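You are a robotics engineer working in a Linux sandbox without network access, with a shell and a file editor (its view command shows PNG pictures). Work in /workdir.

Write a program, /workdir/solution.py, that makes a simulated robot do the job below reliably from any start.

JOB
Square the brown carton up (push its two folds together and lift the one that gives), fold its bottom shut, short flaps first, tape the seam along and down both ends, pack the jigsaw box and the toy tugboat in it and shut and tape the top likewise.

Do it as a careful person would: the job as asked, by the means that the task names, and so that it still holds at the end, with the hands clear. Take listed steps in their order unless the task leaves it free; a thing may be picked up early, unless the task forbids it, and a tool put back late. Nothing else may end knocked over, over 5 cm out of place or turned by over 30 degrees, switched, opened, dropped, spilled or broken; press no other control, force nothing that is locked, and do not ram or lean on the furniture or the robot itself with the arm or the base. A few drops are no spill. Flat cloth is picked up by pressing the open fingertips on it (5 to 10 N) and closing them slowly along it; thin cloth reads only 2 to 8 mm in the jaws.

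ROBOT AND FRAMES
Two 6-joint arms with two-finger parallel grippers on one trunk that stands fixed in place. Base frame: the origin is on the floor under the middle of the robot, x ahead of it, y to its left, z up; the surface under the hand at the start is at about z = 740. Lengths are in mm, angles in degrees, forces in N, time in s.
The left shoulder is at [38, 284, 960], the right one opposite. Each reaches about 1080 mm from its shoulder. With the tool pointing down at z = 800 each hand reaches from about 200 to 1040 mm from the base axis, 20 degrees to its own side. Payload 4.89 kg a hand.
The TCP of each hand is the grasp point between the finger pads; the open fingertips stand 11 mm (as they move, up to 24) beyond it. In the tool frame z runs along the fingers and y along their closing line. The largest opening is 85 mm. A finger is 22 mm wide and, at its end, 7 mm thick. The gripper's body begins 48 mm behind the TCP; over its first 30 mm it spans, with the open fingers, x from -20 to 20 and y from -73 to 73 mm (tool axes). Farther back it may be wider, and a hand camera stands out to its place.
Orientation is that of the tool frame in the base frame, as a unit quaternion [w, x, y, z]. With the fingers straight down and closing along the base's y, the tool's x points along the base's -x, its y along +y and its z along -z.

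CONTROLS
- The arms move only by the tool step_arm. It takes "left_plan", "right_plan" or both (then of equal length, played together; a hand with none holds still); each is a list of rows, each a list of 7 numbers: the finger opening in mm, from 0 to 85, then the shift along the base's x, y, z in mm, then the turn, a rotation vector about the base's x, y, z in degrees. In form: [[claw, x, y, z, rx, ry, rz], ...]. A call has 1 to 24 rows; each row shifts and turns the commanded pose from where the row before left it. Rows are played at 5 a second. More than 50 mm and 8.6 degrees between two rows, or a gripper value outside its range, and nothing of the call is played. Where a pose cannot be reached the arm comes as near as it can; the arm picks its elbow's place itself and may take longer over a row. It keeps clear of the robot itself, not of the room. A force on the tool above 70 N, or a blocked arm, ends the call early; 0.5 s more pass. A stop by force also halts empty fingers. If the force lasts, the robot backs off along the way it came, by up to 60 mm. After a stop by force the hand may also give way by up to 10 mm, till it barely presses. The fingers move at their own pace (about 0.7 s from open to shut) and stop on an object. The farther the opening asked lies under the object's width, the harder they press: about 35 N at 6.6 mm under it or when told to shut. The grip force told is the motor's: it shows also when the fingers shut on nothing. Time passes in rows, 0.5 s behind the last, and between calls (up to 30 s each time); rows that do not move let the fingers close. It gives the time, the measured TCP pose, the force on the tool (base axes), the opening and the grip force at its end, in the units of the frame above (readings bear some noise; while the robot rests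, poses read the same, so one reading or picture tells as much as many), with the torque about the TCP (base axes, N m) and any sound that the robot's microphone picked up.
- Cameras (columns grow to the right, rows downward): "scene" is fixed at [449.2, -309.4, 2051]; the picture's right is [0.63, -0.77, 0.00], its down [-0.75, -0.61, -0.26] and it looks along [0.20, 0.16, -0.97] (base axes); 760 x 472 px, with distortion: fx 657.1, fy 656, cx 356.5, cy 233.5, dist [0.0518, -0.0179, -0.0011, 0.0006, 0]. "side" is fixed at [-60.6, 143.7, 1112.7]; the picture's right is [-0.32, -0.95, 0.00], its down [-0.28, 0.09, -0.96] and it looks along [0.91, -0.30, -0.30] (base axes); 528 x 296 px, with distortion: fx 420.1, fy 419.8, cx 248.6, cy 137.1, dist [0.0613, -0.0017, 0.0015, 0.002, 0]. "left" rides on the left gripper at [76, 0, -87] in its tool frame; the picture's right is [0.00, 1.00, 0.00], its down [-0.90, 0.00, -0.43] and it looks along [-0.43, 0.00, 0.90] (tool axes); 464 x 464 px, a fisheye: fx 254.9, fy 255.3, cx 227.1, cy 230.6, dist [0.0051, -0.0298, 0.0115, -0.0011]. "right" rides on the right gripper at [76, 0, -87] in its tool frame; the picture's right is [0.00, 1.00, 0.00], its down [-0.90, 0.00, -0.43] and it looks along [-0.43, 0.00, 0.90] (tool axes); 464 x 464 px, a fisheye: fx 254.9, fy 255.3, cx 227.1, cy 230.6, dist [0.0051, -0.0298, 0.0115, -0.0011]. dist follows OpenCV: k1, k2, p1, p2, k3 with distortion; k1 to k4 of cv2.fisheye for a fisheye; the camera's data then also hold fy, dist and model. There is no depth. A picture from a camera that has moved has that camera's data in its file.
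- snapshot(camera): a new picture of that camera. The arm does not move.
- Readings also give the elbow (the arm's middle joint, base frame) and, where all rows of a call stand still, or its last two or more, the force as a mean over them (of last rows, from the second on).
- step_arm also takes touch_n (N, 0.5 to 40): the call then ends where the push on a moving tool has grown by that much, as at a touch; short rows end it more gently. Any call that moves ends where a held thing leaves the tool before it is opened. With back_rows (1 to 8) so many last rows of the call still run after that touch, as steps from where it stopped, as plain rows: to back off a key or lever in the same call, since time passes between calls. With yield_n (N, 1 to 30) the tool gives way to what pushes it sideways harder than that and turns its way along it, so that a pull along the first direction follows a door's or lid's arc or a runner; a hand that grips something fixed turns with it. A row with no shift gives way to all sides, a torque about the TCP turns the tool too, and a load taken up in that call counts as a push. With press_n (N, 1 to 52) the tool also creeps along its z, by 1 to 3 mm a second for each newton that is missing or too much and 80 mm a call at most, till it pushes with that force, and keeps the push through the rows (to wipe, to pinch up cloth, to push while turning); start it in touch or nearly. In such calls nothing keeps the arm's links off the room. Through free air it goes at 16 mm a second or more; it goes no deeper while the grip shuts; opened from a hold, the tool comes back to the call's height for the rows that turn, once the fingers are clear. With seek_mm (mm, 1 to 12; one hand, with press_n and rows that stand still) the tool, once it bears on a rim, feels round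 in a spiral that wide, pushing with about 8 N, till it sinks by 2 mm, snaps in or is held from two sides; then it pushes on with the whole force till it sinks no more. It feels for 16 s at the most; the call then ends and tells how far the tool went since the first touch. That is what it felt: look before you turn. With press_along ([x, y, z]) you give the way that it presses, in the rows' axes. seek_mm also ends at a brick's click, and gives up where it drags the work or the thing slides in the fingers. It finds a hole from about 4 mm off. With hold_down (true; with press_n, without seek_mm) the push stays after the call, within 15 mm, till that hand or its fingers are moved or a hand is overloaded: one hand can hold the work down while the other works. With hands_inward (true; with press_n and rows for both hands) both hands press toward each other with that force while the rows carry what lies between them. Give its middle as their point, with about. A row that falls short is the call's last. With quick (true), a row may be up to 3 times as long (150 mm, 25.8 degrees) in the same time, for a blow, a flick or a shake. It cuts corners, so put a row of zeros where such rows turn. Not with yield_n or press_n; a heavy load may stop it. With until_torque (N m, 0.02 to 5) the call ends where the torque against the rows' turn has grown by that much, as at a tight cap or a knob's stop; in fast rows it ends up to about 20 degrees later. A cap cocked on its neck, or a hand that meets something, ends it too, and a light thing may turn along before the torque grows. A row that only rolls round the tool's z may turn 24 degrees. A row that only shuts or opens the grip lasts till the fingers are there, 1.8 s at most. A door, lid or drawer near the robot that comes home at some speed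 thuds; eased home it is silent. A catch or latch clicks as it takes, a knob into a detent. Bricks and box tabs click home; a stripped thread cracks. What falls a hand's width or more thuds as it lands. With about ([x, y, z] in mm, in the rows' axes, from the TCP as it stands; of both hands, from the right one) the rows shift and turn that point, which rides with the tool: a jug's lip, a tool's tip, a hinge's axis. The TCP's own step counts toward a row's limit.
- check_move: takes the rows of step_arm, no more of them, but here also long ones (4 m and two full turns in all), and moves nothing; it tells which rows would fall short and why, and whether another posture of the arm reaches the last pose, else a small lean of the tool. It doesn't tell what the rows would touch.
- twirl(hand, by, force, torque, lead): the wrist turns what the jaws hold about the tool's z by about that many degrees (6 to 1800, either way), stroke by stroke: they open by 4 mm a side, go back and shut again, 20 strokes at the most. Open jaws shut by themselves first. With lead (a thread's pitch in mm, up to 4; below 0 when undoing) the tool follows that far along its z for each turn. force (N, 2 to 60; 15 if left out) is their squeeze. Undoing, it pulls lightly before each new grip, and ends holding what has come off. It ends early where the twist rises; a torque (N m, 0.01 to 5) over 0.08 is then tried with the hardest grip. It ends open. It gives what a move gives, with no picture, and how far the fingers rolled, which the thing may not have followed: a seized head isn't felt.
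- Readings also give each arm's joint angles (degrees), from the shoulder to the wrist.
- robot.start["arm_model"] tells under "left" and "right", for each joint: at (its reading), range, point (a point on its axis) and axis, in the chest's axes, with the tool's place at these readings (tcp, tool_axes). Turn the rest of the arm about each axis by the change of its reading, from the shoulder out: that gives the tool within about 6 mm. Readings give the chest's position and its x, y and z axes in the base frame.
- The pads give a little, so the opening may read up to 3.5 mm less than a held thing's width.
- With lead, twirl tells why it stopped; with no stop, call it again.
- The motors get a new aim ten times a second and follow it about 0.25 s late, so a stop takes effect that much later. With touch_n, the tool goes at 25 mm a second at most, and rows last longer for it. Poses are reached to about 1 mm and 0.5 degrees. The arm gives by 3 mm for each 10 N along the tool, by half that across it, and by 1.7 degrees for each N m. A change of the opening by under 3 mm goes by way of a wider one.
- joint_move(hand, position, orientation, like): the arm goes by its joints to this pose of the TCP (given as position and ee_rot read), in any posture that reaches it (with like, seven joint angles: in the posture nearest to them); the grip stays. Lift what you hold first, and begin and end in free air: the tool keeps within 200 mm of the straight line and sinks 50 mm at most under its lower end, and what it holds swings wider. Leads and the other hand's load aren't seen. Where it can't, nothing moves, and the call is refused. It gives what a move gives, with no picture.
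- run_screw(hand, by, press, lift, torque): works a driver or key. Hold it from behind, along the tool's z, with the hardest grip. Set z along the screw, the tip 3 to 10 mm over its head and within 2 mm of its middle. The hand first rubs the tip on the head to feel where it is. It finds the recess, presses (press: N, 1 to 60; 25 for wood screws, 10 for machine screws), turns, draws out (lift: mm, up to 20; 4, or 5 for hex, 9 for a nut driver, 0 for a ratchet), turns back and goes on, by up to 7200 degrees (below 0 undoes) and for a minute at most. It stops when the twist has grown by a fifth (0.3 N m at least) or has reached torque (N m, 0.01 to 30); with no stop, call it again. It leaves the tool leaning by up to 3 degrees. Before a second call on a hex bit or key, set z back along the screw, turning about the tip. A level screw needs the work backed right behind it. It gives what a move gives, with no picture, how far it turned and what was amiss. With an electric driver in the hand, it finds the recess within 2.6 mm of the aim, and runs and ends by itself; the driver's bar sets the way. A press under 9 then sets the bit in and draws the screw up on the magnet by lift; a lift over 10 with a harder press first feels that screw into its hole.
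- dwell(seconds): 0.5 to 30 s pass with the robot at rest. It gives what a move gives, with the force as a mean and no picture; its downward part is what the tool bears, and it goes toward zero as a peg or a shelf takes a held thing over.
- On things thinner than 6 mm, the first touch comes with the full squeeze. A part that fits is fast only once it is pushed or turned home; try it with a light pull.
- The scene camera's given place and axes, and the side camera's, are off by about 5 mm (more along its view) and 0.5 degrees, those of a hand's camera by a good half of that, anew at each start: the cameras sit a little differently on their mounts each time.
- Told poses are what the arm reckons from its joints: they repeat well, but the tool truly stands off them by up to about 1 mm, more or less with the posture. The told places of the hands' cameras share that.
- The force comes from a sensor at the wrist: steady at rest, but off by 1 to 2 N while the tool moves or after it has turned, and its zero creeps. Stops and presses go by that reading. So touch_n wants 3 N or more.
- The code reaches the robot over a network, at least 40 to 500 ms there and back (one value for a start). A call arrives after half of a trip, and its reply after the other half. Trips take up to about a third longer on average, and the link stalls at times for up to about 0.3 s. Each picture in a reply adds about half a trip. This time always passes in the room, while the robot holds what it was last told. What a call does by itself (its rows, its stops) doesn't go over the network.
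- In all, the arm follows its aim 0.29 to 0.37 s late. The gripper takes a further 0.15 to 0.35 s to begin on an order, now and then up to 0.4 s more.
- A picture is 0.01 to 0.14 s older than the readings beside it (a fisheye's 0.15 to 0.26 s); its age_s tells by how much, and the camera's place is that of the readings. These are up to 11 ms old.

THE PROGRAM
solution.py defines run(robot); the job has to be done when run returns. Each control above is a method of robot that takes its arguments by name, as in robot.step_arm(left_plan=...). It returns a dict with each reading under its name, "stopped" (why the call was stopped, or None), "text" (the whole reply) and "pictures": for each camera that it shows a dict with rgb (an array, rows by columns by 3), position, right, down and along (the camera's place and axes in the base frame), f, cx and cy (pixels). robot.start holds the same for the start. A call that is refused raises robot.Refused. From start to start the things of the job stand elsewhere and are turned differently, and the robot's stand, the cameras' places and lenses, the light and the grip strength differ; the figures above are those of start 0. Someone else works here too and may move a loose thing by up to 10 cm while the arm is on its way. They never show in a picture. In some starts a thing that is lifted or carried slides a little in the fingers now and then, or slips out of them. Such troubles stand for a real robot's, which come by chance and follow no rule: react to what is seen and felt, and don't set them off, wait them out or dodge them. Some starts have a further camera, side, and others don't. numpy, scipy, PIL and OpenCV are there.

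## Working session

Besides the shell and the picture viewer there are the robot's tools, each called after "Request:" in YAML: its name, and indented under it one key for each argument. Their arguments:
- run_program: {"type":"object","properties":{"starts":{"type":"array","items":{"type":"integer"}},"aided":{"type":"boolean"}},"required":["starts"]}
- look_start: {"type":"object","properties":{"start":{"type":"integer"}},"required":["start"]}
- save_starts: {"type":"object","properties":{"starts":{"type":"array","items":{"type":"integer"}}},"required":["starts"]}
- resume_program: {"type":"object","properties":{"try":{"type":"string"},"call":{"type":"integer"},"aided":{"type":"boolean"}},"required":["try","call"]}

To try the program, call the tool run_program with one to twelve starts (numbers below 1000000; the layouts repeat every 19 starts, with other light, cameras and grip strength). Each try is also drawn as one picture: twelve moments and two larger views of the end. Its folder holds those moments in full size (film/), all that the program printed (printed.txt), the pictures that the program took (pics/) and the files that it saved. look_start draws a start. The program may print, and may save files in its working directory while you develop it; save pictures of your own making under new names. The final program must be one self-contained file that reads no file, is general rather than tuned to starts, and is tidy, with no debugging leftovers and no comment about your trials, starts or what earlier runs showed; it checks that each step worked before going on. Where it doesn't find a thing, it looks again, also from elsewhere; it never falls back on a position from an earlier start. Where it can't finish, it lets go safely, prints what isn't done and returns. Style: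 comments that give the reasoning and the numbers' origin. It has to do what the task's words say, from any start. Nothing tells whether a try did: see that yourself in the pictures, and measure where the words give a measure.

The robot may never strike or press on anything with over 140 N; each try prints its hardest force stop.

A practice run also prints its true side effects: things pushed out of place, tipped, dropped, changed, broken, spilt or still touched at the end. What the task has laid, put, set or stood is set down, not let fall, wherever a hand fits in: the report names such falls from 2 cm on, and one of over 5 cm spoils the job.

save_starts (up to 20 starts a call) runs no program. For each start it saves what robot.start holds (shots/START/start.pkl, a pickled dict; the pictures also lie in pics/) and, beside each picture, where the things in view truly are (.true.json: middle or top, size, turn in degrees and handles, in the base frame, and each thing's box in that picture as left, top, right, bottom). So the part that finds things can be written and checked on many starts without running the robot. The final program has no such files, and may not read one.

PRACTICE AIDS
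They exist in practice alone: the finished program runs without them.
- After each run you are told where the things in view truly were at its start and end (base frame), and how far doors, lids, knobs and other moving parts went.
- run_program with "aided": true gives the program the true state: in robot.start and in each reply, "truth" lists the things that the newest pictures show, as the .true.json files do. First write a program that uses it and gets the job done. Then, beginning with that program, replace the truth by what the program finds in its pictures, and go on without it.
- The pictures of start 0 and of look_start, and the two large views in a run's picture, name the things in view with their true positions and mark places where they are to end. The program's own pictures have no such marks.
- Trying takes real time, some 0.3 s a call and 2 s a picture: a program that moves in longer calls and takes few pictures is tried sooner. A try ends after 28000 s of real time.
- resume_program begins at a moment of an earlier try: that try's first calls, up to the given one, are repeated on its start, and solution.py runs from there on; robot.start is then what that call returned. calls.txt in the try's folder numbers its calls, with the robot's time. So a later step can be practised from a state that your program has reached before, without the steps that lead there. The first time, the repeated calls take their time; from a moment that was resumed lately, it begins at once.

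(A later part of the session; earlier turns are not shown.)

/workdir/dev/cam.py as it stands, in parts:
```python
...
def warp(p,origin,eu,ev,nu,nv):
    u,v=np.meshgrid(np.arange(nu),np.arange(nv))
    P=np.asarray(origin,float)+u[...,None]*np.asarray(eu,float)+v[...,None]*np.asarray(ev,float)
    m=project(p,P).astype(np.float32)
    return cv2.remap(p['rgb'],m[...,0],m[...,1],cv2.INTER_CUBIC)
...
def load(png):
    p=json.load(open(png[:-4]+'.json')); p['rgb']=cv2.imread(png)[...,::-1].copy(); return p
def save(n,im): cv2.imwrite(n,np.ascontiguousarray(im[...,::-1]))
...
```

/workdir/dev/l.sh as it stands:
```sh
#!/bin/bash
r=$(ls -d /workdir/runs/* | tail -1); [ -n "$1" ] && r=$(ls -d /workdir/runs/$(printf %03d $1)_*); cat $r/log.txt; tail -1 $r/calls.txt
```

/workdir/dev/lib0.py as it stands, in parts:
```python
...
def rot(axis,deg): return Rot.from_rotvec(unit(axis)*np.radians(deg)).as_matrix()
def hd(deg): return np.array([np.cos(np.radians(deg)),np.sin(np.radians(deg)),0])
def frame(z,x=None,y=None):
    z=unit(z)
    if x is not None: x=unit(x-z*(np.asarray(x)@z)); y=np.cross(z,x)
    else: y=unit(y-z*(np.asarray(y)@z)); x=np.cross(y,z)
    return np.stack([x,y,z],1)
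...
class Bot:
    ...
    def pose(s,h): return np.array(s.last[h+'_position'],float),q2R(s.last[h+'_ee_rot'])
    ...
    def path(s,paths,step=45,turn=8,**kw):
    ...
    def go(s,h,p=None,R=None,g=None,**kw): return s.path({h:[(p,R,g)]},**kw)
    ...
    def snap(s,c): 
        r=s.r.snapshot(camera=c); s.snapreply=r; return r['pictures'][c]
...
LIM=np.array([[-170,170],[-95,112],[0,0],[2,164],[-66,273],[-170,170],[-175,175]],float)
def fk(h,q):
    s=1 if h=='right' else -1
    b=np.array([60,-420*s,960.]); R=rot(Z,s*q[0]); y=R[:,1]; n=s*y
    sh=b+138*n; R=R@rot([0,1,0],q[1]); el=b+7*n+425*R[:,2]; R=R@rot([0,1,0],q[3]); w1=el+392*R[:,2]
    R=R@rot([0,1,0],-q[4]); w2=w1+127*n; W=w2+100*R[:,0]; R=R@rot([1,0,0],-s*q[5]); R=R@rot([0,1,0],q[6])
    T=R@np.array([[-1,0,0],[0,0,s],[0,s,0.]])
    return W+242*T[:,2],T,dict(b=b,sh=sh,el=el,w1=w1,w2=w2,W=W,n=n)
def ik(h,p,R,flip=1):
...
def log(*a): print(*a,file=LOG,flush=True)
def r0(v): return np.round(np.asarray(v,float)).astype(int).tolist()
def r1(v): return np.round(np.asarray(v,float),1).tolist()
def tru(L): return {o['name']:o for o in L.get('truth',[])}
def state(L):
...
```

```bash
cd /workdir/dev; ./l.sh | cut -c1-300;  ./v.py H=300 right H=420 left@90,0,370,280
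```

```text
[-22.28958767  63.17917625   0.          56.66413485 125.89632127
  55.46142052 100.59373905] None [-22.28958767  63.17917625   0.          56.66413485 125.89632127
  55.46142052 -79.40626095]
at R[940,-488,770] F[1,-5,-1] C[639,-128,742] y-29 t0 W=2  
22.1 26.3
[1.0, -5.3, -5.8] [0.24, 0.16, 0.2] {'name': 'red tape gun', 'centre': [960.0, -418.0, 863.0], 'size': [307.0, 125.0, 58.0], 'yaw': 59.0, 'tilt': 6, 'foot_top_z': [818.0, 909.0], 'handles': [[928.0, -507.0, 873.0]]}
gun {'name': 'red tape gun', 'centre': [580.0, -260.0, 925.0], 'size': [307.0, 125.0, 58.0], 'yaw': 59.0, 'tilt': 6, 'foot_top_z': [879.0, 970.0], 'handles': [[548.0, -349.0, 935.0]]} expected [ 581.12404813 -262.42918252  930.        ]
   !! left hand out of reach, approached as far as the arm can: row 8 (row 8: joint 3 at its end (1 is at the shoulder); short by 11.0 mm and 0.0 degrees)
   !! left hand out of reach, approached as far as the arm can: row 1 (row 1: joint 3 at its end (1 is at the shoulder); short by 30.0 mm and 0.0 degrees)
[-17.51224881  15.0468222    0.         149.14054483 214.46107011
  64.99739842 100.4849438 ]
[-24.34529414  19.86730508   0.         104.89932146  83.46707173
  50.443697    96.10104345]
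[-29.81270771  24.26634286   0.         139.36261496 165.68437904
  30.02129943  92.3735658 ]
21 31.3 s step_arm
/workdir/runs/010_start2
```

View /workdir/pics/a.png

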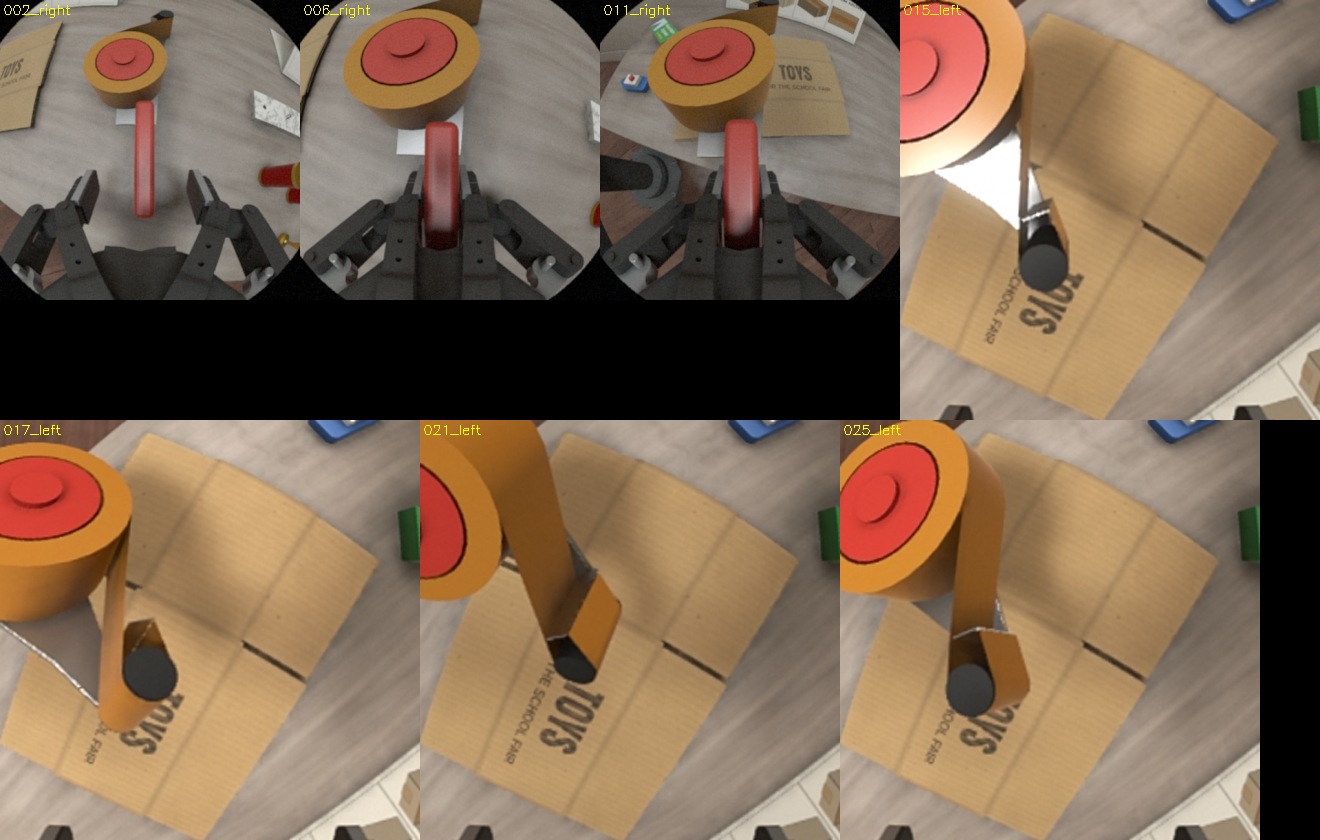

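```bash
cd /workdir/dev; cat > t.py <<'EOF'
from cam import *
from lib0 import rot,hd,Z
def ruler(im,o,s,step=10):
    im=im.copy()
    for k in range(-30,30):
        x=int((k*step-o[0])/s); y=int((o[1]-k*step)/s)
        if 0<=x<im.shape[1]: cv2.line(im,(x,0),(x,im.shape[0]),(0,255,255),1) if k%2==0 and step>10 else cv2.line(im,(x,0),(x,8),(0,255,255),1); cv2.putText(im,str(k*step),(x-10,20),0,.35,(0,255,255))
        if 0<=y<im.shape[0]: cv2.line(im,(0,y),(8,y),(0,255,255),1); cv2.putText(im,str(k*step),(10,y+4),0,.35,(0,255,255))
    return im
a=hd(59);b=hd(149); M=rot(b,6); A=M@a; Cz=M@Z; G=np.array([580,-260,925.])
p=load('../runs/010_start2/pics/015_left.png'); L=[]
for z in (24,-27):
    s=.2; o=(80,15); L.append(ruler(warp(p,G+A*o[0]+b*o[1]+Cz*z,A*s,-b*s,450,420),o,s))
L2=[]
p=load('../runs/003_start2/pics/004_right.png'); G=np.array([961,-420,769.])
s=.42;o=(-170,85); L2=ruler(warp(p,G+a*o[0]+b*o[1]+Z*24,a*s,-b*s,900,400),o,s,20)
save('../pics/a.png',np.vstack([np.hstack(L),L2]))
EOF
python3 t.py
```

```text
(no output)
```

View /workdir/pics/a.png

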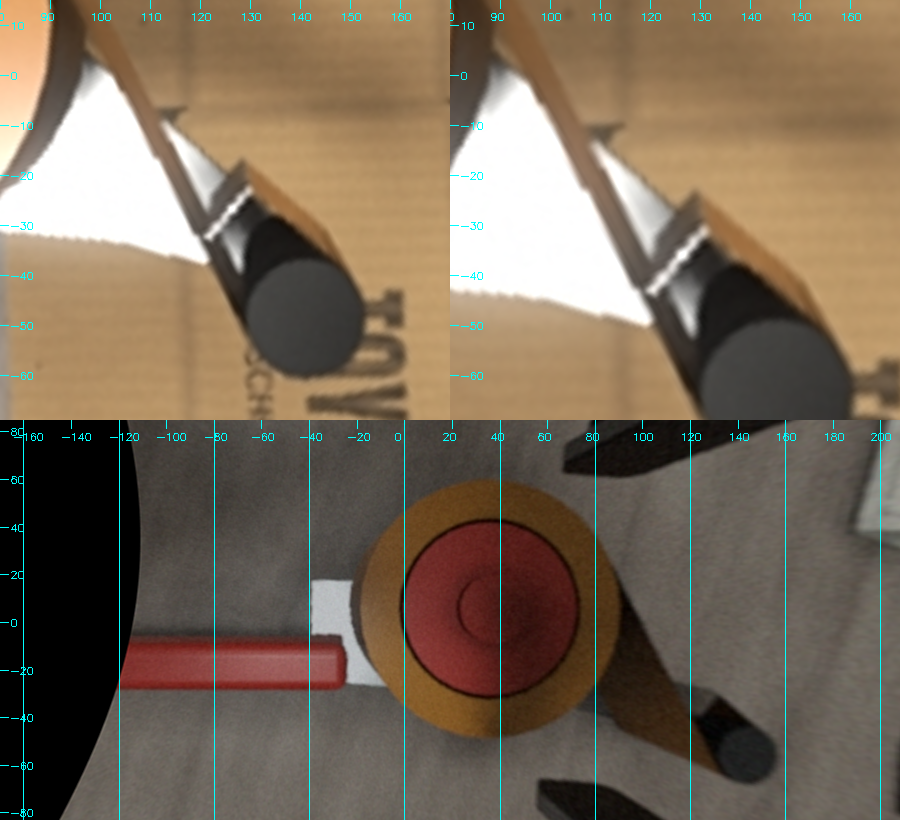

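```bash
cd /workdir/dev
cat >> lib0.py <<'EOF'
ROLLER=np.array([141.5,-50.5,0])
def grip_in_gun(lam=45,a0=-50):
    return np.array([a0,-17,2.]),frame(np.array([np.sin(np.radians(lam)),0,-np.cos(np.radians(lam))]),x=np.array([1.,0,0]))
def gun_tool(rc,c,pitch,grip):
    "tool pose for roller centre rc, roller axis c (level), pitch: 0 = nose straight down, + = handle leaning toward travel m=c x Z"
    m=np.cross(c,Z); a=-Z*np.cos(np.radians(pitch))-m*np.sin(np.radians(pitch)); G=np.stack([a,np.cross(c,a),c],1)
    return rc+G@(grip[0]-ROLLER),G@grip[1]
def gunstate(L,c):
    g=tru(L).get('red tape gun'); return '' if g is None else f"gun{r0(g['centre'])} H{r0(g['handles'][0])}"
EOF
cat > e4.py <<'EOF'
def run(robot):
    B=Bot(robot); g=tru(B.last)['red tape gun']; G=rot(Z,g['yaw']); grip=grip_in_gun()
    p=np.array(g['centre'])+G@grip[0]; R=G@grip[1]
    B.path({'right':[(p-R[:,2]*90,R,55)]}); B.go('right',p,step=15); B.go('right',g=0)
    B.go('right',p+Z*150,step=15); log(tru(B.last).get('red tape gun'))
    c=hd(-70); m=np.cross(c,Z); S=np.array([800,-170,752+12.])
    RL=frame(-Z,x=hd(135)); B.go('left',[610,-40,800],RL,85); B.go('left',[610,-40,750],touch_n=20,step=5)
    q,Q=gun_tool(S+Z*60,c,30,grip); log(ik('right',q,Q)); B.go('right',q,Q,step=30); B.snap('scene')
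    B.last=robot.dwell(seconds=.5); F0=B.F('right'); T0=np.array(B.last['right_wrist_torque'])
    def rep(t): 
        F=B.F('right')-F0; log(t,'roller',r0(B.pose('right')[0]-q+S+Z*60),'Fm,c,z',r1([F@m,F@c,F[2]]),'Tc',round((B.last['right_wrist_torque']-T0)@c,2),'gap',B.last['right_finger_gap'],gunstate(B.last,c),state(B.last))
    rep('air')
    B.go('right',q-Z*80,touch_n=8,step=5); rep('touch'); B.snap('left'); B.snap('right')
    B.go('right',B.cmd['right'][0]-Z*3); rep('press')
    for k in range(6):
        B.go('right',B.cmd['right'][0]+m*(8 if k<3 else 25),step=6); rep('pull')
    B.snap('left'); B.snap('right');B.snap('scene')
    for k in range(3):
        B.go('right',B.cmd['right'][0]+m*8+Z*10,step=6); rep('lift')
    B.snap('left'); B.snap('right');B.snap('scene'); log(list(tru(B.last)))
EOF
cat lib0.py e4.py > ../solution.py
```

```text
(no output)
```

Request:
run_program:
  starts: [2]
  aided: true

```text
start 2: the program ran to its end; ended at 37 s after 28 calls; force stops 0; side effects: toy carton left is still touched; toy carton left top is still touched; tape gun is still touched; picture: runs/011_start2/film.png
truly, at the start (base frame, mm): brown carton middle [639.0, -128.0, 742.0], turned -29.0 degrees; jigsaw box middle [569.0, 128.0, 760.0], turned -85.0 degrees; brown carton inside top [615.0, -171.0, 818.0], turned -29.0 degrees; toy tugboat middle [438.0, 15.0, 763.0], turned 132.0 degrees; brown carton back bottom flap middle [724.0, -283.0, 751.0], turned to 0.0 degrees (shut 90.0, open 0.0); brown carton left top flap middle [651.0, -32.0, 748.0], turned to 0.0 degrees (shut 90.0, open 0.0); brown carton front bottom flap middle [593.0, -210.0, 742.0], turned to 0.0 degrees (shut 90.0, open 0.0); brown carton back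 wall middle [770.0, -200.0, 751.0], turned to 178.0 degrees (shut 90.0, open 0.0); brown carton front top flap middle [684.0, -46.0, 742.0], turned to 0.0 degrees (shut 90.0, open 0.0); brown carton left bottom flap middle [564.0, -190.0, 748.0], turned to 0.0 degrees (shut 90.0, open 0.0); brown carton left wall middle [608.0, -111.0, 748.0], turned to 2.0 degrees (shut 90.0, open 0.0); red tape gun middle [961.0, -420.0, 769.0], turned 59.0 degrees; brown carton back top flap middle [815.0, -118.0, 751.0], turned to 0.0 degrees (shut 90.0, open 0.0)
truly, at the end (base frame, mm): brown carton middle [639.0, -128.0, 742.0], turned -29.0 degrees; jigsaw box middle [569.0, 128.0, 760.0], turned -85.0 degrees; brown carton inside top [615.0, -172.0, 818.0], turned -29.0 degrees; toy tugboat middle [438.0, 15.0, 763.0], turned 132.0 degrees; brown carton left top flap middle [652.0, -33.0, 748.0], turned to 0.3 degrees (shut 90.0, open 0.0); brown carton left wall middle [608.0, -111.0, 748.0], turned to 2.0 degrees (shut 90.0, open 0.0); brown carton front top flap middle [685.0, -46.0, 742.0], turned to -0.0 degrees (shut 90.0, open 0.0); red tape gun middle [727.0, -295.0, 978.0], turned 26.0 degrees; brown carton left bottom flap middle [565.0, -190.0, 748.0], turned to 0.0 degrees (shut 90.0, open 0.0); brown carton front bottom flap middle [594.0, -210.0, 742.0], turned to 0.0 degrees (shut 90.0, open 0.0); brown carton back top flap middle [816.0, -119.0, 751.0], turned to 0.0 degrees (shut 90.0, open 0.0); brown carton back wall middle [770.0, -201.0, 751.0], turned to 178.0 degrees (shut 90.0, open 0.0); brown carton back bottom flap middle [725.0, -283.0, 751.0], turned to 0.0 degrees (shut 90.0, open 0.0); leaflet middle [986.0, 53.0, 873.0], turned -48.0 degrees
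truly, parts that move: brown carton back bottom flap turns from 90 (shut) to 0 (open) degrees: 0 at the start, 0 to 0 on the way, 0 at the end; brown carton left top flap turns from 90 (shut) to 0 (open) degrees: 0 at the start, 0 to 0.4 on the way, 0.3 at the end; brown carton front bottom flap turns from 90 (shut) to 0 (open) degrees: 0 at the start, 0 to 0 on the way, 0 at the end; brown carton back wall turns from 90 (shut) to 0 (open) degrees: 178 at the start, 178 to 178 on the way, 178 at the end; brown carton front top flap turns from 90 (shut) to 0 (open) degrees: 0 at the start, 0 to 0 on the way, -0 at the end; brown carton left bottom flap turns from 90 (shut) to 0 (open) degrees: 0 at the start, 0 to 0 on the way, 0 at the end; brown carton left wall turns from 90 (shut) to 0 (open) degrees: 2 at the start, 2 to 2 on the way, 2 at the end; brown carton back top flap turns from 90 (shut) to 0 (open) degrees: 0 at the start, 0 to 0 on the way, 0 at the end
```

```bash
cd /workdir/dev; ./l.sh | cut -c1-300;  ./v.py H=330 left right scene:-2,-1@200,50,600,400
```

```text
{'name': 'red tape gun', 'centre': [960.0, -419.0, 918.0], 'size': [307.0, 125.0, 58.0], 'yaw': 59.0, 'tilt': 1, 'foot_top_z': [886.0, 949.0], 'handles': [[926.0, -508.0, 919.0]]}
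[  -8.69394618   27.20493183    0.           89.86771742  114.32699362
   37.81226864 -132.70532945]
   !! right hand out of reach, approached as far as the arm can: row 10 (row 10: joint 6 at its end (1 is at the shoulder); short by 4.0 mm and 1.0 degrees)
air roller [881, -277, 791] Fm,c,z [0.0, 0.0, 0.0] Tc 0.0 gap 22.1 gun[858, -270, 959] H[783, -317, 995] C[639,-128,742] y-29 t0 W=2 
   !! right hand out of reach, approached as far as the arm can: row 6 (row 6: joint 6 at its end (1 is at the shoulder); short by 6.0 mm and 1.0 degrees)
touch roller [866, -260, 783] Fm,c,z [0.1, -6.2, 1.0] Tc -0.01 gap 22.1 gun[843, -253, 951] H[769, -301, 987] C[639,-128,742] y-29 t0 W=2 
press roller [866, -260, 780] Fm,c,z [0.3, -6.4, 0.7] Tc 0.02 gap 22.1 gun[842, -253, 948] H[768, -300, 984] C[639,-128,742] y-29 t0 W=2 
pull roller [858, -263, 780] Fm,c,z [0.3, -6.2, 0.9] Tc -0.0 gap 22.1 gun[835, -256, 948] H[761, -304, 984] C[639,-128,742] y-29 t0 W=2 
pull roller [851, -266, 781] Fm,c,z [0.1, -6.7, 0.1] Tc 0.0 gap 22.1 gun[827, -259, 949] H[753, -307, 985] C[639,-128,742] y-29 t0 W=2 
pull roller [843, -269, 780] Fm,c,z [-0.3, -6.7, 1.2] Tc -0.09 gap 22.1 gun[820, -262, 948] H[746, -310, 984] C[639,-128,742] y-29 t0 W=2 
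pull roller [819, -277, 781] Fm,c,z [-0.1, -6.6, 1.4] Tc -0.05 gap 22.1 gun[796, -270, 949] H[722, -317, 985] C[639,-128,742] y-29 t0 W=2 
pull roller [796, -286, 780] Fm,c,z [-0.2, -5.9, 0.7] Tc -0.05 gap 22.1 gun[773, -279, 948] H[699, -326, 984] C[639,-128,742] y-29 t0 W=2 
pull roller [773, -295, 781] Fm,c,z [-0.3, -6.5, 1.3] Tc -0.07 gap 22.1 gun[750, -287, 949] H[676, -335, 985] C[639,-128,742] y-29 t0 W=2 
lift roller [765, -297, 790] Fm,c,z [0.1, -6.6, 0.6] Tc 0.01 gap 22.1 gun[742, -290, 958] H[668, -337, 994] C[639,-128,742] y-29 t0 W=2 
lift roller [758, -299, 800] Fm,c,z [0.4, -6.5, 1.0] Tc 0.0 gap 22.1 gun[734, -292, 968] H[660, -340, 1004] C[639,-128,742] y-29 t0 W=2 
lift roller [751, -303, 810] Fm,c,z [0.1, -6.5, 0.7] Tc -0.01 gap 22.1 gun[727, -296, 978] H[653, -343, 1014] C[639,-128,742] y-29 t0 W=2 
['brown carton', 'jigsaw box', 'brown carton inside', 'toy tugboat', 'brown carton left top flap', 'brown carton left wall', 'brown carton front top flap', 'red tape gun', 'brown carton left bottom flap', 'brown carton front bottom flap', 'brown carton back top flap', 'brown carton back wall', 'brow
28 36.5 s snapshot
/workdir/runs/011_start2
```

View /workdir/pics/a.png

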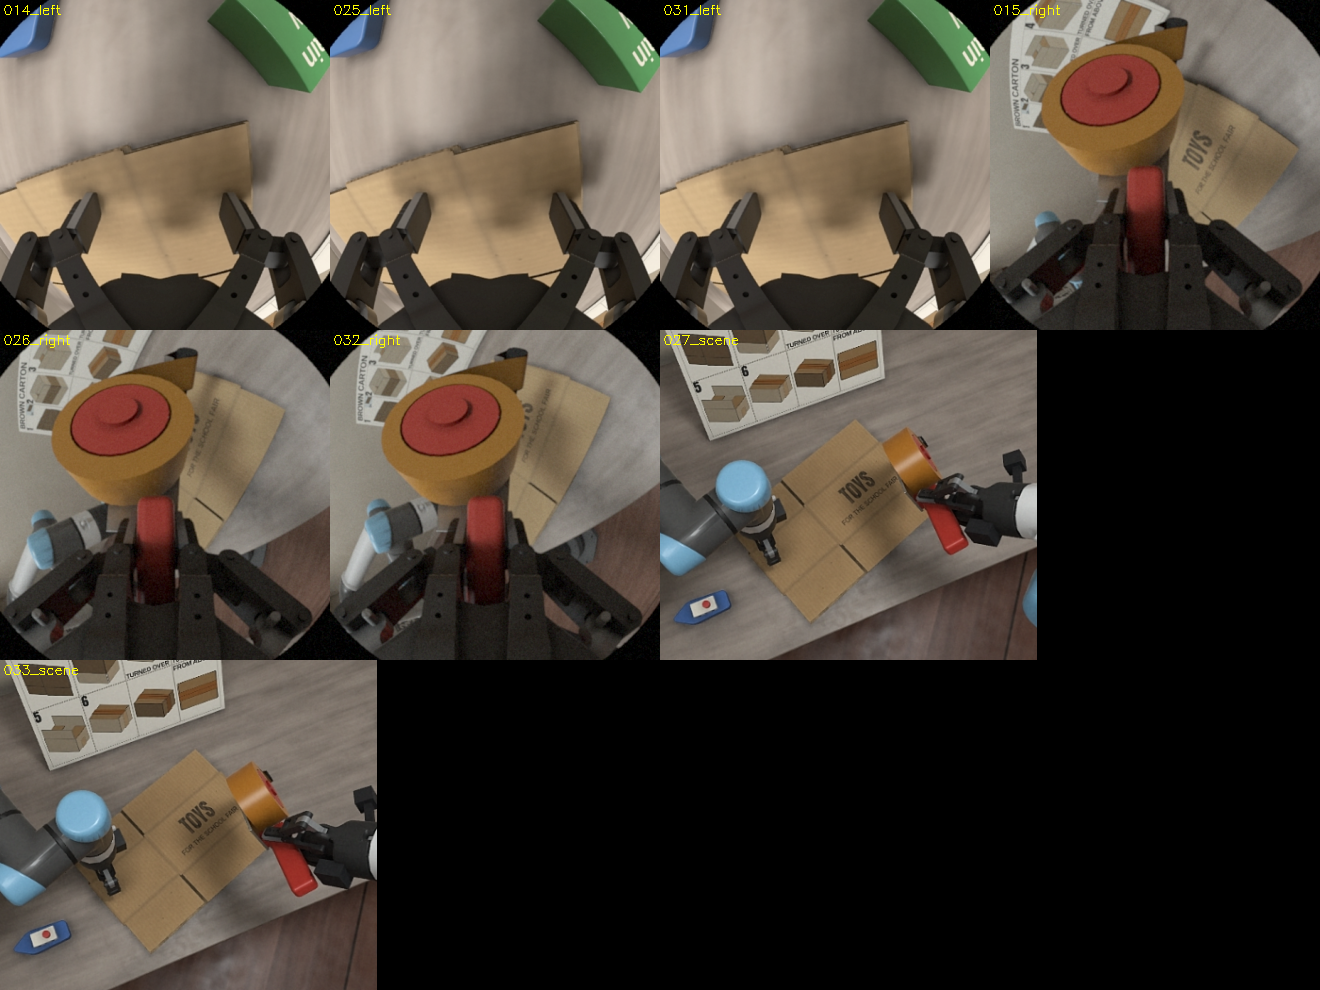

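```bash
cd /workdir/dev; cat >> lib0.py <<'EOF'
def jgo(B,h,p,R,g=None,flip=1,**kw):
    q0=np.array(B.last[h+'_joint angles']); q1=ik(h,np.asarray(p,float),R,flip)
    assert q1 is not None and np.all(q1>=LIM[:,0]) and np.all(q1<=LIM[:,1]), q1
    n=int(max(np.abs(q1-q0).sum()/7,np.linalg.norm(p-B.cmd[h][0])/35,1))+1
    return B.path({h:[fk(h,q0+(q1-q0)*k/n)[:2]+(g,) for k in range(1,n)]+[(p,R,g)]},**kw)
EOF
python3 - <<'EOF'
s=open('e4.py').read()
s=s.replace("B.go('right',q,Q,step=30); B.snap('scene')","jgo(B,'right',q+Z*80,Q); B.go('right',q)")
s=s.replace("RL=frame(-Z,x=hd(135)); B.go('left',[610,-40,800],RL,85); B.go('left',[610,-40,750],touch_n=20,step=5)","RL=frame(-Z+hd(-30)*.8,x=hd(-30)); jgo(B,'left',np.array([610,-90,900]),RL,85); B.go('left',[610,-90,785]); B.go('left',[610,-90,750],touch_n=20,step=5)")
open('e4.py','w').write(s)
EOF
python3 -c "
from lib0 import *
print(ik('left',np.array([610,-90,900]),frame(-Z+hd(-30)*.8,x=hd(-30))))"; cat lib0.py e4.py > ../solution.py
```

```text
[  33.20281446   34.42062007    0.          102.01142133  175.04816703
   92.00014672 -177.4980054 ]
```

```bash
cd /workdir/dev; sed -i 's/frame(-Z+hd(-30)\*.8,x=hd(-30))/frame(-Z+hd(-15)*.8,x=hd(-15))/' e4.py; python3 -c "
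from lib0 import *
for z in (900,760): print(ik('left',np.array([610,-90,z]),frame(-Z+hd(-15)*.8,x=hd(-15))))"; cat lib0.py e4.py > ../solution.py
```

```text
[  36.89952028   35.59082166    0.           99.21385067  171.39011846
  103.47368628 -162.57294494]
[  36.89952028   50.78041603    0.           99.18303267  186.54889483
  103.47368628 -162.57294494]
```

Request:
run_program:
  starts: [2]
  aided: true

```text
start 2: the program ran to its end; ended at 57 s after 31 calls; force stops 0; side effects: toy carton left is still touched; tape gun is still touched; picture: runs/012_start2/film.png
truly, at the start (base frame, mm): brown carton middle [639.0, -128.0, 742.0], turned -29.0 degrees; jigsaw box middle [569.0, 128.0, 760.0], turned -85.0 degrees; brown carton inside top [615.0, -171.0, 818.0], turned -29.0 degrees; toy tugboat middle [438.0, 15.0, 763.0], turned 132.0 degrees; brown carton back bottom flap middle [724.0, -283.0, 751.0], turned to 0.0 degrees (shut 90.0, open 0.0); brown carton left top flap middle [651.0, -32.0, 748.0], turned to 0.0 degrees (shut 90.0, open 0.0); brown carton front bottom flap middle [593.0, -210.0, 742.0], turned to 0.0 degrees (shut 90.0, open 0.0); brown carton back wall middle [770.0, -200.0, 751.0], turned to 178.0 degrees (shut 90.0, open 0.0); brown carton front top flap middle [684.0, -46.0, 742.0], turned to 0.0 degrees (shut 90.0, open 0.0); brown carton left bottom flap middle [564.0, -190.0, 748.0], turned to 0.0 degrees (shut 90.0, open 0.0); brown carton left wall middle [608.0, -111.0, 748.0], turned to 2.0 degrees (shut 90.0, open 0.0); red tape gun middle [961.0, -420.0, 769.0], turned 59.0 degrees; brown carton back top flap middle [815.0, -118.0, 751.0], turned to 0.0 degrees (shut 90.0, open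 0.0)
truly, at the end (base frame, mm): brown carton middle [639.0, -128.0, 742.0], turned -29.0 degrees; jigsaw box middle [569.0, 128.0, 760.0], turned -85.0 degrees; brown carton inside top [615.0, -171.0, 818.0], turned -29.0 degrees; toy tugboat middle [438.0, 15.0, 763.0], turned 132.0 degrees; brown carton left wall middle [608.0, -111.0, 748.0], turned to 2.0 degrees (shut 90.0, open 0.0); brown carton left top flap middle [651.0, -32.0, 748.0], turned to 0.3 degrees (shut 90.0, open 0.0); red tape gun middle [658.0, -219.0, 938.0], turned 22.0 degrees; brown carton front top flap middle [684.0, -46.0, 742.0], turned to 0.0 degrees (shut 90.0, open 0.0); brown carton left bottom flap middle [564.0, -190.0, 748.0], turned to 0.0 degrees (shut 90.0, open 0.0); brown carton front bottom flap middle [593.0, -210.0, 742.0], turned to 0.0 degrees (shut 90.0, open 0.0); brown carton back wall middle [770.0, -201.0, 751.0], turned to 178.0 degrees (shut 90.0, open 0.0); brown carton back top flap middle [815.0, -118.0, 751.0], turned to 0.0 degrees (shut 90.0, open 0.0); brown carton back bottom flap middle [724.0, -283.0, 751.0], turned to 0.0 degrees (shut 90.0, open 0.0); leaflet middle [986.0, 53.0, 873.0], turned -48.0 degrees
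truly, parts that move: brown carton back bottom flap turns from 90 (shut) to 0 (open) degrees: 0 at the start, 0 to 0 on the way, 0 at the end; brown carton left top flap turns from 90 (shut) to 0 (open) degrees: 0 at the start, 0 to 0.3 on the way, 0.3 at the end; brown carton front bottom flap turns from 90 (shut) to 0 (open) degrees: 0 at the start, 0 to 0 on the way, 0 at the end; brown carton back wall turns from 90 (shut) to 0 (open) degrees: 178 at the start, 178 to 178 on the way, 178 at the end; brown carton front top flap turns from 90 (shut) to 0 (open) degrees: 0 at the start, 0 to 0.1 on the way, 0 at the end; brown carton left bottom flap turns from 90 (shut) to 0 (open) degrees: 0 at the start, 0 to 0 on the way, 0 at the end; brown carton left wall turns from 90 (shut) to 0 (open) degrees: 2 at the start, 2 to 2 on the way, 2 at the end; brown carton back top flap turns from 90 (shut) to 0 (open) degrees: 0 at the start, 0 to 0 on the way, 0 at the end
```

```bash
cd /workdir/dev; ./l.sh | cut -c1-200;  ./v.py H=330 left@60,0,400,340 right:-1@160,0,400,240 scene:-1@200,50,600,400
```

```text
{'name': 'red tape gun', 'centre': [960.0, -419.0, 918.0], 'size': [307.0, 125.0, 58.0], 'yaw': 59.0, 'tilt': 1, 'foot_top_z': [885.0, 950.0], 'handles': [[927.0, -508.0, 919.0]]}
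[  -8.69394618   27.20493183    0.           89.86771742  114.32699362
   37.81226864 -132.70532945]
air roller [799, -169, 824] Fm,c,z [0.0, 0.0, 0.0] Tc 0.0 gap 22.1 gun[773, -177, 972] H[716, -200, 1044] C[639,-128,742] y-29 t0 W=2 
touch roller [800, -169, 764] Fm,c,z [-1.0, 5.2, 2.1] Tc 0.15 gap 22.1 gun[775, -178, 912] H[717, -201, 984] C[639,-128,742] y-29 t0 W=2 
press roller [799, -169, 762] Fm,c,z [0.0, 5.0, 6.9] Tc 0.46 gap 22.1 gun[774, -178, 911] H[715, -201, 982] C[639,-128,743] y-29 t1 W=2 
pull roller [793, -172, 762] Fm,c,z [-1.7, 5.0, 6.8] Tc 0.64 gap 22.1 gun[768, -181, 911] H[708, -204, 982] C[639,-128,743] y-29 t0 W=2 
pull roller [785, -175, 762] Fm,c,z [-1.8, 5.6, 6.9] Tc 0.59 gap 22.1 gun[760, -184, 911] H[701, -207, 982] C[639,-128,742] y-29 t0 W=2 
pull roller [777, -178, 762] Fm,c,z [-1.2, 4.8, 6.8] Tc 0.75 gap 22.1 gun[752, -186, 911] H[693, -210, 982] C[639,-128,742] y-29 t0 W=2 
pull roller [754, -186, 763] Fm,c,z [-1.7, 5.3, 7.0] Tc 0.61 gap 22.1 gun[729, -195, 911] H[670, -218, 982] C[639,-128,742] y-29 t0 W=2 
pull roller [730, -194, 762] Fm,c,z [-2.0, 5.4, 7.1] Tc 0.59 gap 22.1 gun[705, -203, 912] H[646, -226, 982] C[639,-128,742] y-29 t0 W=2 
pull roller [707, -203, 762] Fm,c,z [-1.3, 5.2, 7.3] Tc 0.67 gap 22.1 gun[682, -212, 912] H[622, -235, 982] C[639,-128,742] y-29 t0 W=2 
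lift roller [699, -206, 770] Fm,c,z [-0.5, 5.1, 0.0] Tc -0.03 gap 22.1 gun[673, -214, 918] H[615, -237, 990] C[639,-128,742] y-29 t0 W=2 
lift roller [692, -208, 780] Fm,c,z [-0.7, 5.1, -0.2] Tc 0.01 gap 22.1 gun[666, -217, 928] H[608, -240, 1000] C[639,-128,742] y-29 t0 W=2 
lift roller [684, -211, 790] Fm,c,z [-0.6, 5.2, -0.1] Tc 0.01 gap 22.1 gun[658, -219, 938] H[600, -243, 1010] C[639,-128,742] y-29 t0 W=2 
['brown carton', 'jigsaw box', 'brown carton inside', 'toy tugboat', 'brown carton left wall', 'brown carton left top flap', 'red tape gun', 'brown carton front top flap', 'brown carton left bottom fl
31 56.6 s snapshot
/workdir/runs/012_start2
```

View /workdir/pics/a.png

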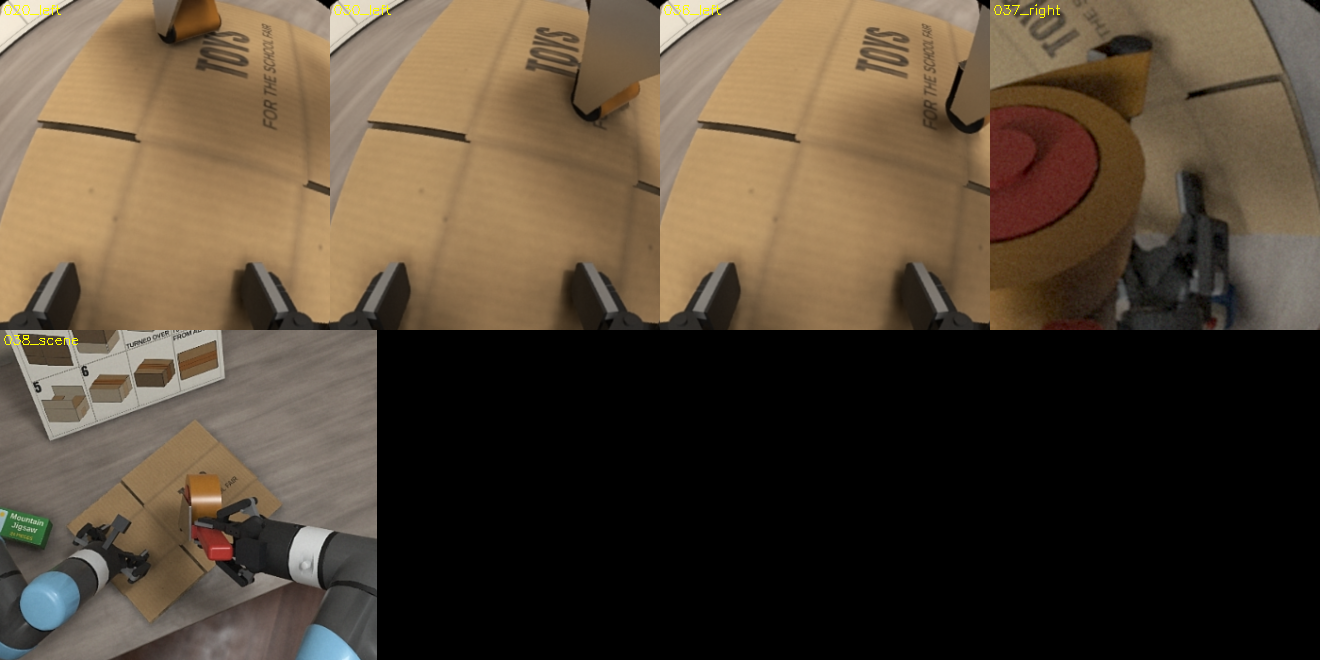

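```bash
cd /workdir/dev; sed -n 8,16p ../runs/012*/calls.txt; cat > e5.py <<'EOF'
def run(robot):
    B=Bot(robot); B.gap={'left':85,'right':0}; grip=grip_in_gun()
    c=hd(-70); m=np.cross(c,Z)
    for pitch,f,sgn,off in ((-5,14,1,0),(-30,14,1,0),(20,20,1,0),(10,12,-1,0)):
        S=np.array([790,-150,752+12.])+(m*60 if sgn<0 else 0)
        q,Q=gun_tool(S+Z*15,c,pitch,grip); log('==',pitch,f,sgn,r0(ik('right',q,Q))); B.go('right',q,Q)
        B.go('right',q-Z*3,touch_n=30); F0=B.F('right'); T0=np.array(B.last['right_wrist_torque'])
        def rep(t): 
            F=B.F('right')-F0; log(t,r0(B.pose('right')[0]-q+S+Z*15),'Fm,c,z',r1([F@m,F@c,F[2]]),'Tc',round((B.last['right_wrist_torque']-T0)@c,2),'gap',B.last['right_finger_gap'],gunstate(B.last,c))
        B.go('right',q-Z*40,touch_n=6,step=5)
        for k in range(4):
            e=f-(B.F('right')-F0)[2]
            if e<1.5: break
            B.go('right',B.cmd['right'][0]-Z*e*.35)
        rep('press')
        for k in range(2):
            B.go('right',B.cmd['right'][0]+m*sgn*25,step=6); rep('pull')
        B.snap('left')
        B.go('right',B.cmd['right'][0]+m*8*sgn+Z*20,step=6); rep('lift'); B.snap('left')
        if abs((B.F('right')-F0)[[2]][0])>2 or abs((B.F('right')-F0)@m)>2: break
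EOF
cat lib0.py e5.py > ../solution.py
```

```text
8 24.4 s step_arm
9 30.0 s step_arm
10 35.4 s step_arm
11 36.5 s step_arm
12 37.6 s dwell
13 41.2 s step_arm
14 41.3 s snapshot
15 41.5 s snapshot
16 42.5 s step_arm
```

Request:
resume_program:
  try: "012_start2"
  call: 12
  aided: true

```text
start 2: the program ran to its end; ended at 89 s after 45 calls; force stops 0; side effects: toy carton left is still touched; tape gun is still touched; picture: runs/013_start2/film.png
truly, at the start (base frame, mm): brown carton middle [639.0, -128.0, 742.0], turned -29.0 degrees; jigsaw box middle [569.0, 128.0, 760.0], turned -85.0 degrees; brown carton inside top [615.0, -171.0, 818.0], turned -29.0 degrees; toy tugboat middle [438.0, 15.0, 763.0], turned 132.0 degrees; brown carton back bottom flap middle [724.0, -283.0, 751.0], turned to 0.0 degrees (shut 90.0, open 0.0); brown carton left top flap middle [651.0, -32.0, 748.0], turned to 0.0 degrees (shut 90.0, open 0.0); brown carton front bottom flap middle [593.0, -210.0, 742.0], turned to 0.0 degrees (shut 90.0, open 0.0); brown carton back wall middle [770.0, -200.0, 751.0], turned to 178.0 degrees (shut 90.0, open 0.0); brown carton front top flap middle [684.0, -46.0, 742.0], turned to 0.0 degrees (shut 90.0, open 0.0); brown carton left bottom flap middle [564.0, -190.0, 748.0], turned to 0.0 degrees (shut 90.0, open 0.0); brown carton left wall middle [608.0, -111.0, 748.0], turned to 2.0 degrees (shut 90.0, open 0.0); red tape gun middle [961.0, -420.0, 769.0], turned 59.0 degrees; brown carton back top flap middle [815.0, -118.0, 751.0], turned to 0.0 degrees (shut 90.0, open 0.0)
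truly, at the end (base frame, mm): brown carton middle [639.0, -128.0, 742.0], turned -29.0 degrees; jigsaw box middle [569.0, 128.0, 760.0], turned -85.0 degrees; brown carton inside top [615.0, -171.0, 818.0], turned -29.0 degrees; toy tugboat middle [438.0, 15.0, 763.0], turned 132.0 degrees; brown carton left wall middle [608.0, -111.0, 748.0], turned to 2.0 degrees (shut 90.0, open 0.0); brown carton left top flap middle [651.0, -32.0, 748.0], turned to 0.3 degrees (shut 90.0, open 0.0); red tape gun middle [811.0, -143.0, 927.0], turned 19.0 degrees; brown carton front top flap middle [684.0, -46.0, 742.0], turned to 0.1 degrees (shut 90.0, open 0.0); brown carton left bottom flap middle [564.0, -190.0, 748.0], turned to 0.0 degrees (shut 90.0, open 0.0); brown carton front bottom flap middle [593.0, -210.0, 742.0], turned to 0.0 degrees (shut 90.0, open 0.0); brown carton back wall middle [770.0, -201.0, 751.0], turned to 178.0 degrees (shut 90.0, open 0.0); brown carton back top flap middle [815.0, -118.0, 751.0], turned to 0.3 degrees (shut 90.0, open 0.0); brown carton back bottom flap middle [724.0, -283.0, 751.0], turned to 0.0 degrees (shut 90.0, open 0.0); leaflet middle [986.0, 53.0, 873.0], turned -48.0 degrees
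truly, parts that move: brown carton back bottom flap turns from 90 (shut) to 0 (open) degrees: 0 at the start, 0 to 0 on the way, 0 at the end; brown carton left top flap turns from 90 (shut) to 0 (open) degrees: 0 at the start, 0 to 0.3 on the way, 0.3 at the end; brown carton front bottom flap turns from 90 (shut) to 0 (open) degrees: 0 at the start, 0 to 0 on the way, 0 at the end; brown carton back wall turns from 90 (shut) to 0 (open) degrees: 178 at the start, 178 to 178 on the way, 178 at the end; brown carton front top flap turns from 90 (shut) to 0 (open) degrees: 0 at the start, 0 to 0.1 on the way, 0.1 at the end; brown carton left bottom flap turns from 90 (shut) to 0 (open) degrees: 0 at the start, 0 to 0 on the way, 0 at the end; brown carton left wall turns from 90 (shut) to 0 (open) degrees: 2 at the start, 2 to 2 on the way, 2 at the end; brown carton back top flap turns from 90 (shut) to 0 (open) degrees: 0 at the start, 0 to 0.3 on the way, 0.3 at the end
solution.py:94: RuntimeWarning: invalid value encountered in cast
  def r0(v): return np.round(np.asarray(v,float)).astype(int).tolist()
```

```bash
cd /workdir/dev; ./l.sh | cut -c1-200;  ./v.py H=240 left@140,0,420,200
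```

```text
== -5 14 1 [0, 59, 0, 31, 67, 50, -117]
press [790, -150, 764] Fm,c,z [-2.5, -0.5, 12.8] Tc -0.42 gap 22.1 gun[849, -128, 901] H[841, -133, 995]
pull [768, -159, 764] Fm,c,z [-2.5, -0.5, 13.8] Tc -0.46 gap 22.1 gun[827, -137, 901] H[819, -141, 995]
pull [744, -167, 764] Fm,c,z [-2.0, -0.8, 11.5] Tc -0.41 gap 22.1 gun[803, -146, 901] H[795, -149, 995]
lift [736, -170, 779] Fm,c,z [-0.5, -0.1, -0.2] Tc -0.07 gap 22.1 gun[795, -149, 915] H[787, -153, 1010]
== -30 14 1 -9223372036854775808
   !! right hand out of reach, approached as far as the arm can: row 2 (row 2: joint 3 at its end (1 is at the shoulder); short by 12.0 mm and 2.0 degrees)
   !! right hand out of reach, approached as far as the arm can: row 1 (row 1: joint 3 at its end (1 is at the shoulder); short by 39.0 mm and 0.0 degrees)
   !! right hand out of reach, approached as far as the arm can: row 2 (row 2: joint 3 at its end (1 is at the shoulder); short by 6.0 mm and 0.0 degrees)
press [716, -176, 789] Fm,c,z [-2.4, -0.2, 13.6] Tc -0.9 gap 22.1 gun[836, -132, 886] H[845, -129, 980]
pull [696, -183, 789] Fm,c,z [-1.8, -0.5, 11.1] Tc -0.82 gap 22.1 gun[815, -140, 886] H[825, -137, 980]
pull [673, -192, 790] Fm,c,z [-2.4, -0.2, 10.7] Tc -0.76 gap 22.1 gun[793, -149, 886] H[802, -146, 981]
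lift [665, -194, 805] Fm,c,z [-0.8, -0.5, 0.8] Tc -0.05 gap 22.1 gun[786, -151, 902] H[794, -148, 996]
== 20 20 1 [-5, 34, 0, 81, 109, 42, -126]
press [791, -151, 763] Fm,c,z [2.5, -0.4, 19.2] Tc 0.46 gap 22.1 gun[790, -151, 914] H[743, -168, 995]
pull [768, -159, 762] Fm,c,z [-1.9, -0.2, 16.6] Tc 1.12 gap 22.1 gun[769, -159, 914] H[720, -177, 994]
pull [744, -167, 762] Fm,c,z [-1.4, 0.5, 17.6] Tc 1.15 gap 22.1 gun[745, -167, 914] H[696, -185, 994]
lift [735, -169, 774] Fm,c,z [0.9, 1.0, -0.3] Tc 0.08 gap 22.1 gun[734, -170, 925] H[689, -186, 1007]
== 10 12 -1 [-5, 34, 0, 78, 97, 46, -125]
press [734, -171, 764] Fm,c,z [0.2, -0.2, 12.4] Tc -0.12 gap 22.1 gun[758, -163, 913] H[726, -174, 1002]
pull [756, -164, 764] Fm,c,z [1.9, 0.9, 12.2] Tc -0.26 gap 22.1 gun[780, -155, 912] H[749, -166, 1002]
pull [780, -155, 764] Fm,c,z [1.0, 0.9, 12.1] Tc -0.29 gap 22.1 gun[803, -147, 912] H[773, -158, 1001]
lift [788, -152, 778] Fm,c,z [-0.6, 0.5, -0.6] Tc -0.03 gap 22.1 gun[811, -143, 927] H[780, -154, 1016]
57 89.1 s snapshot
/workdir/runs/013_start2
```

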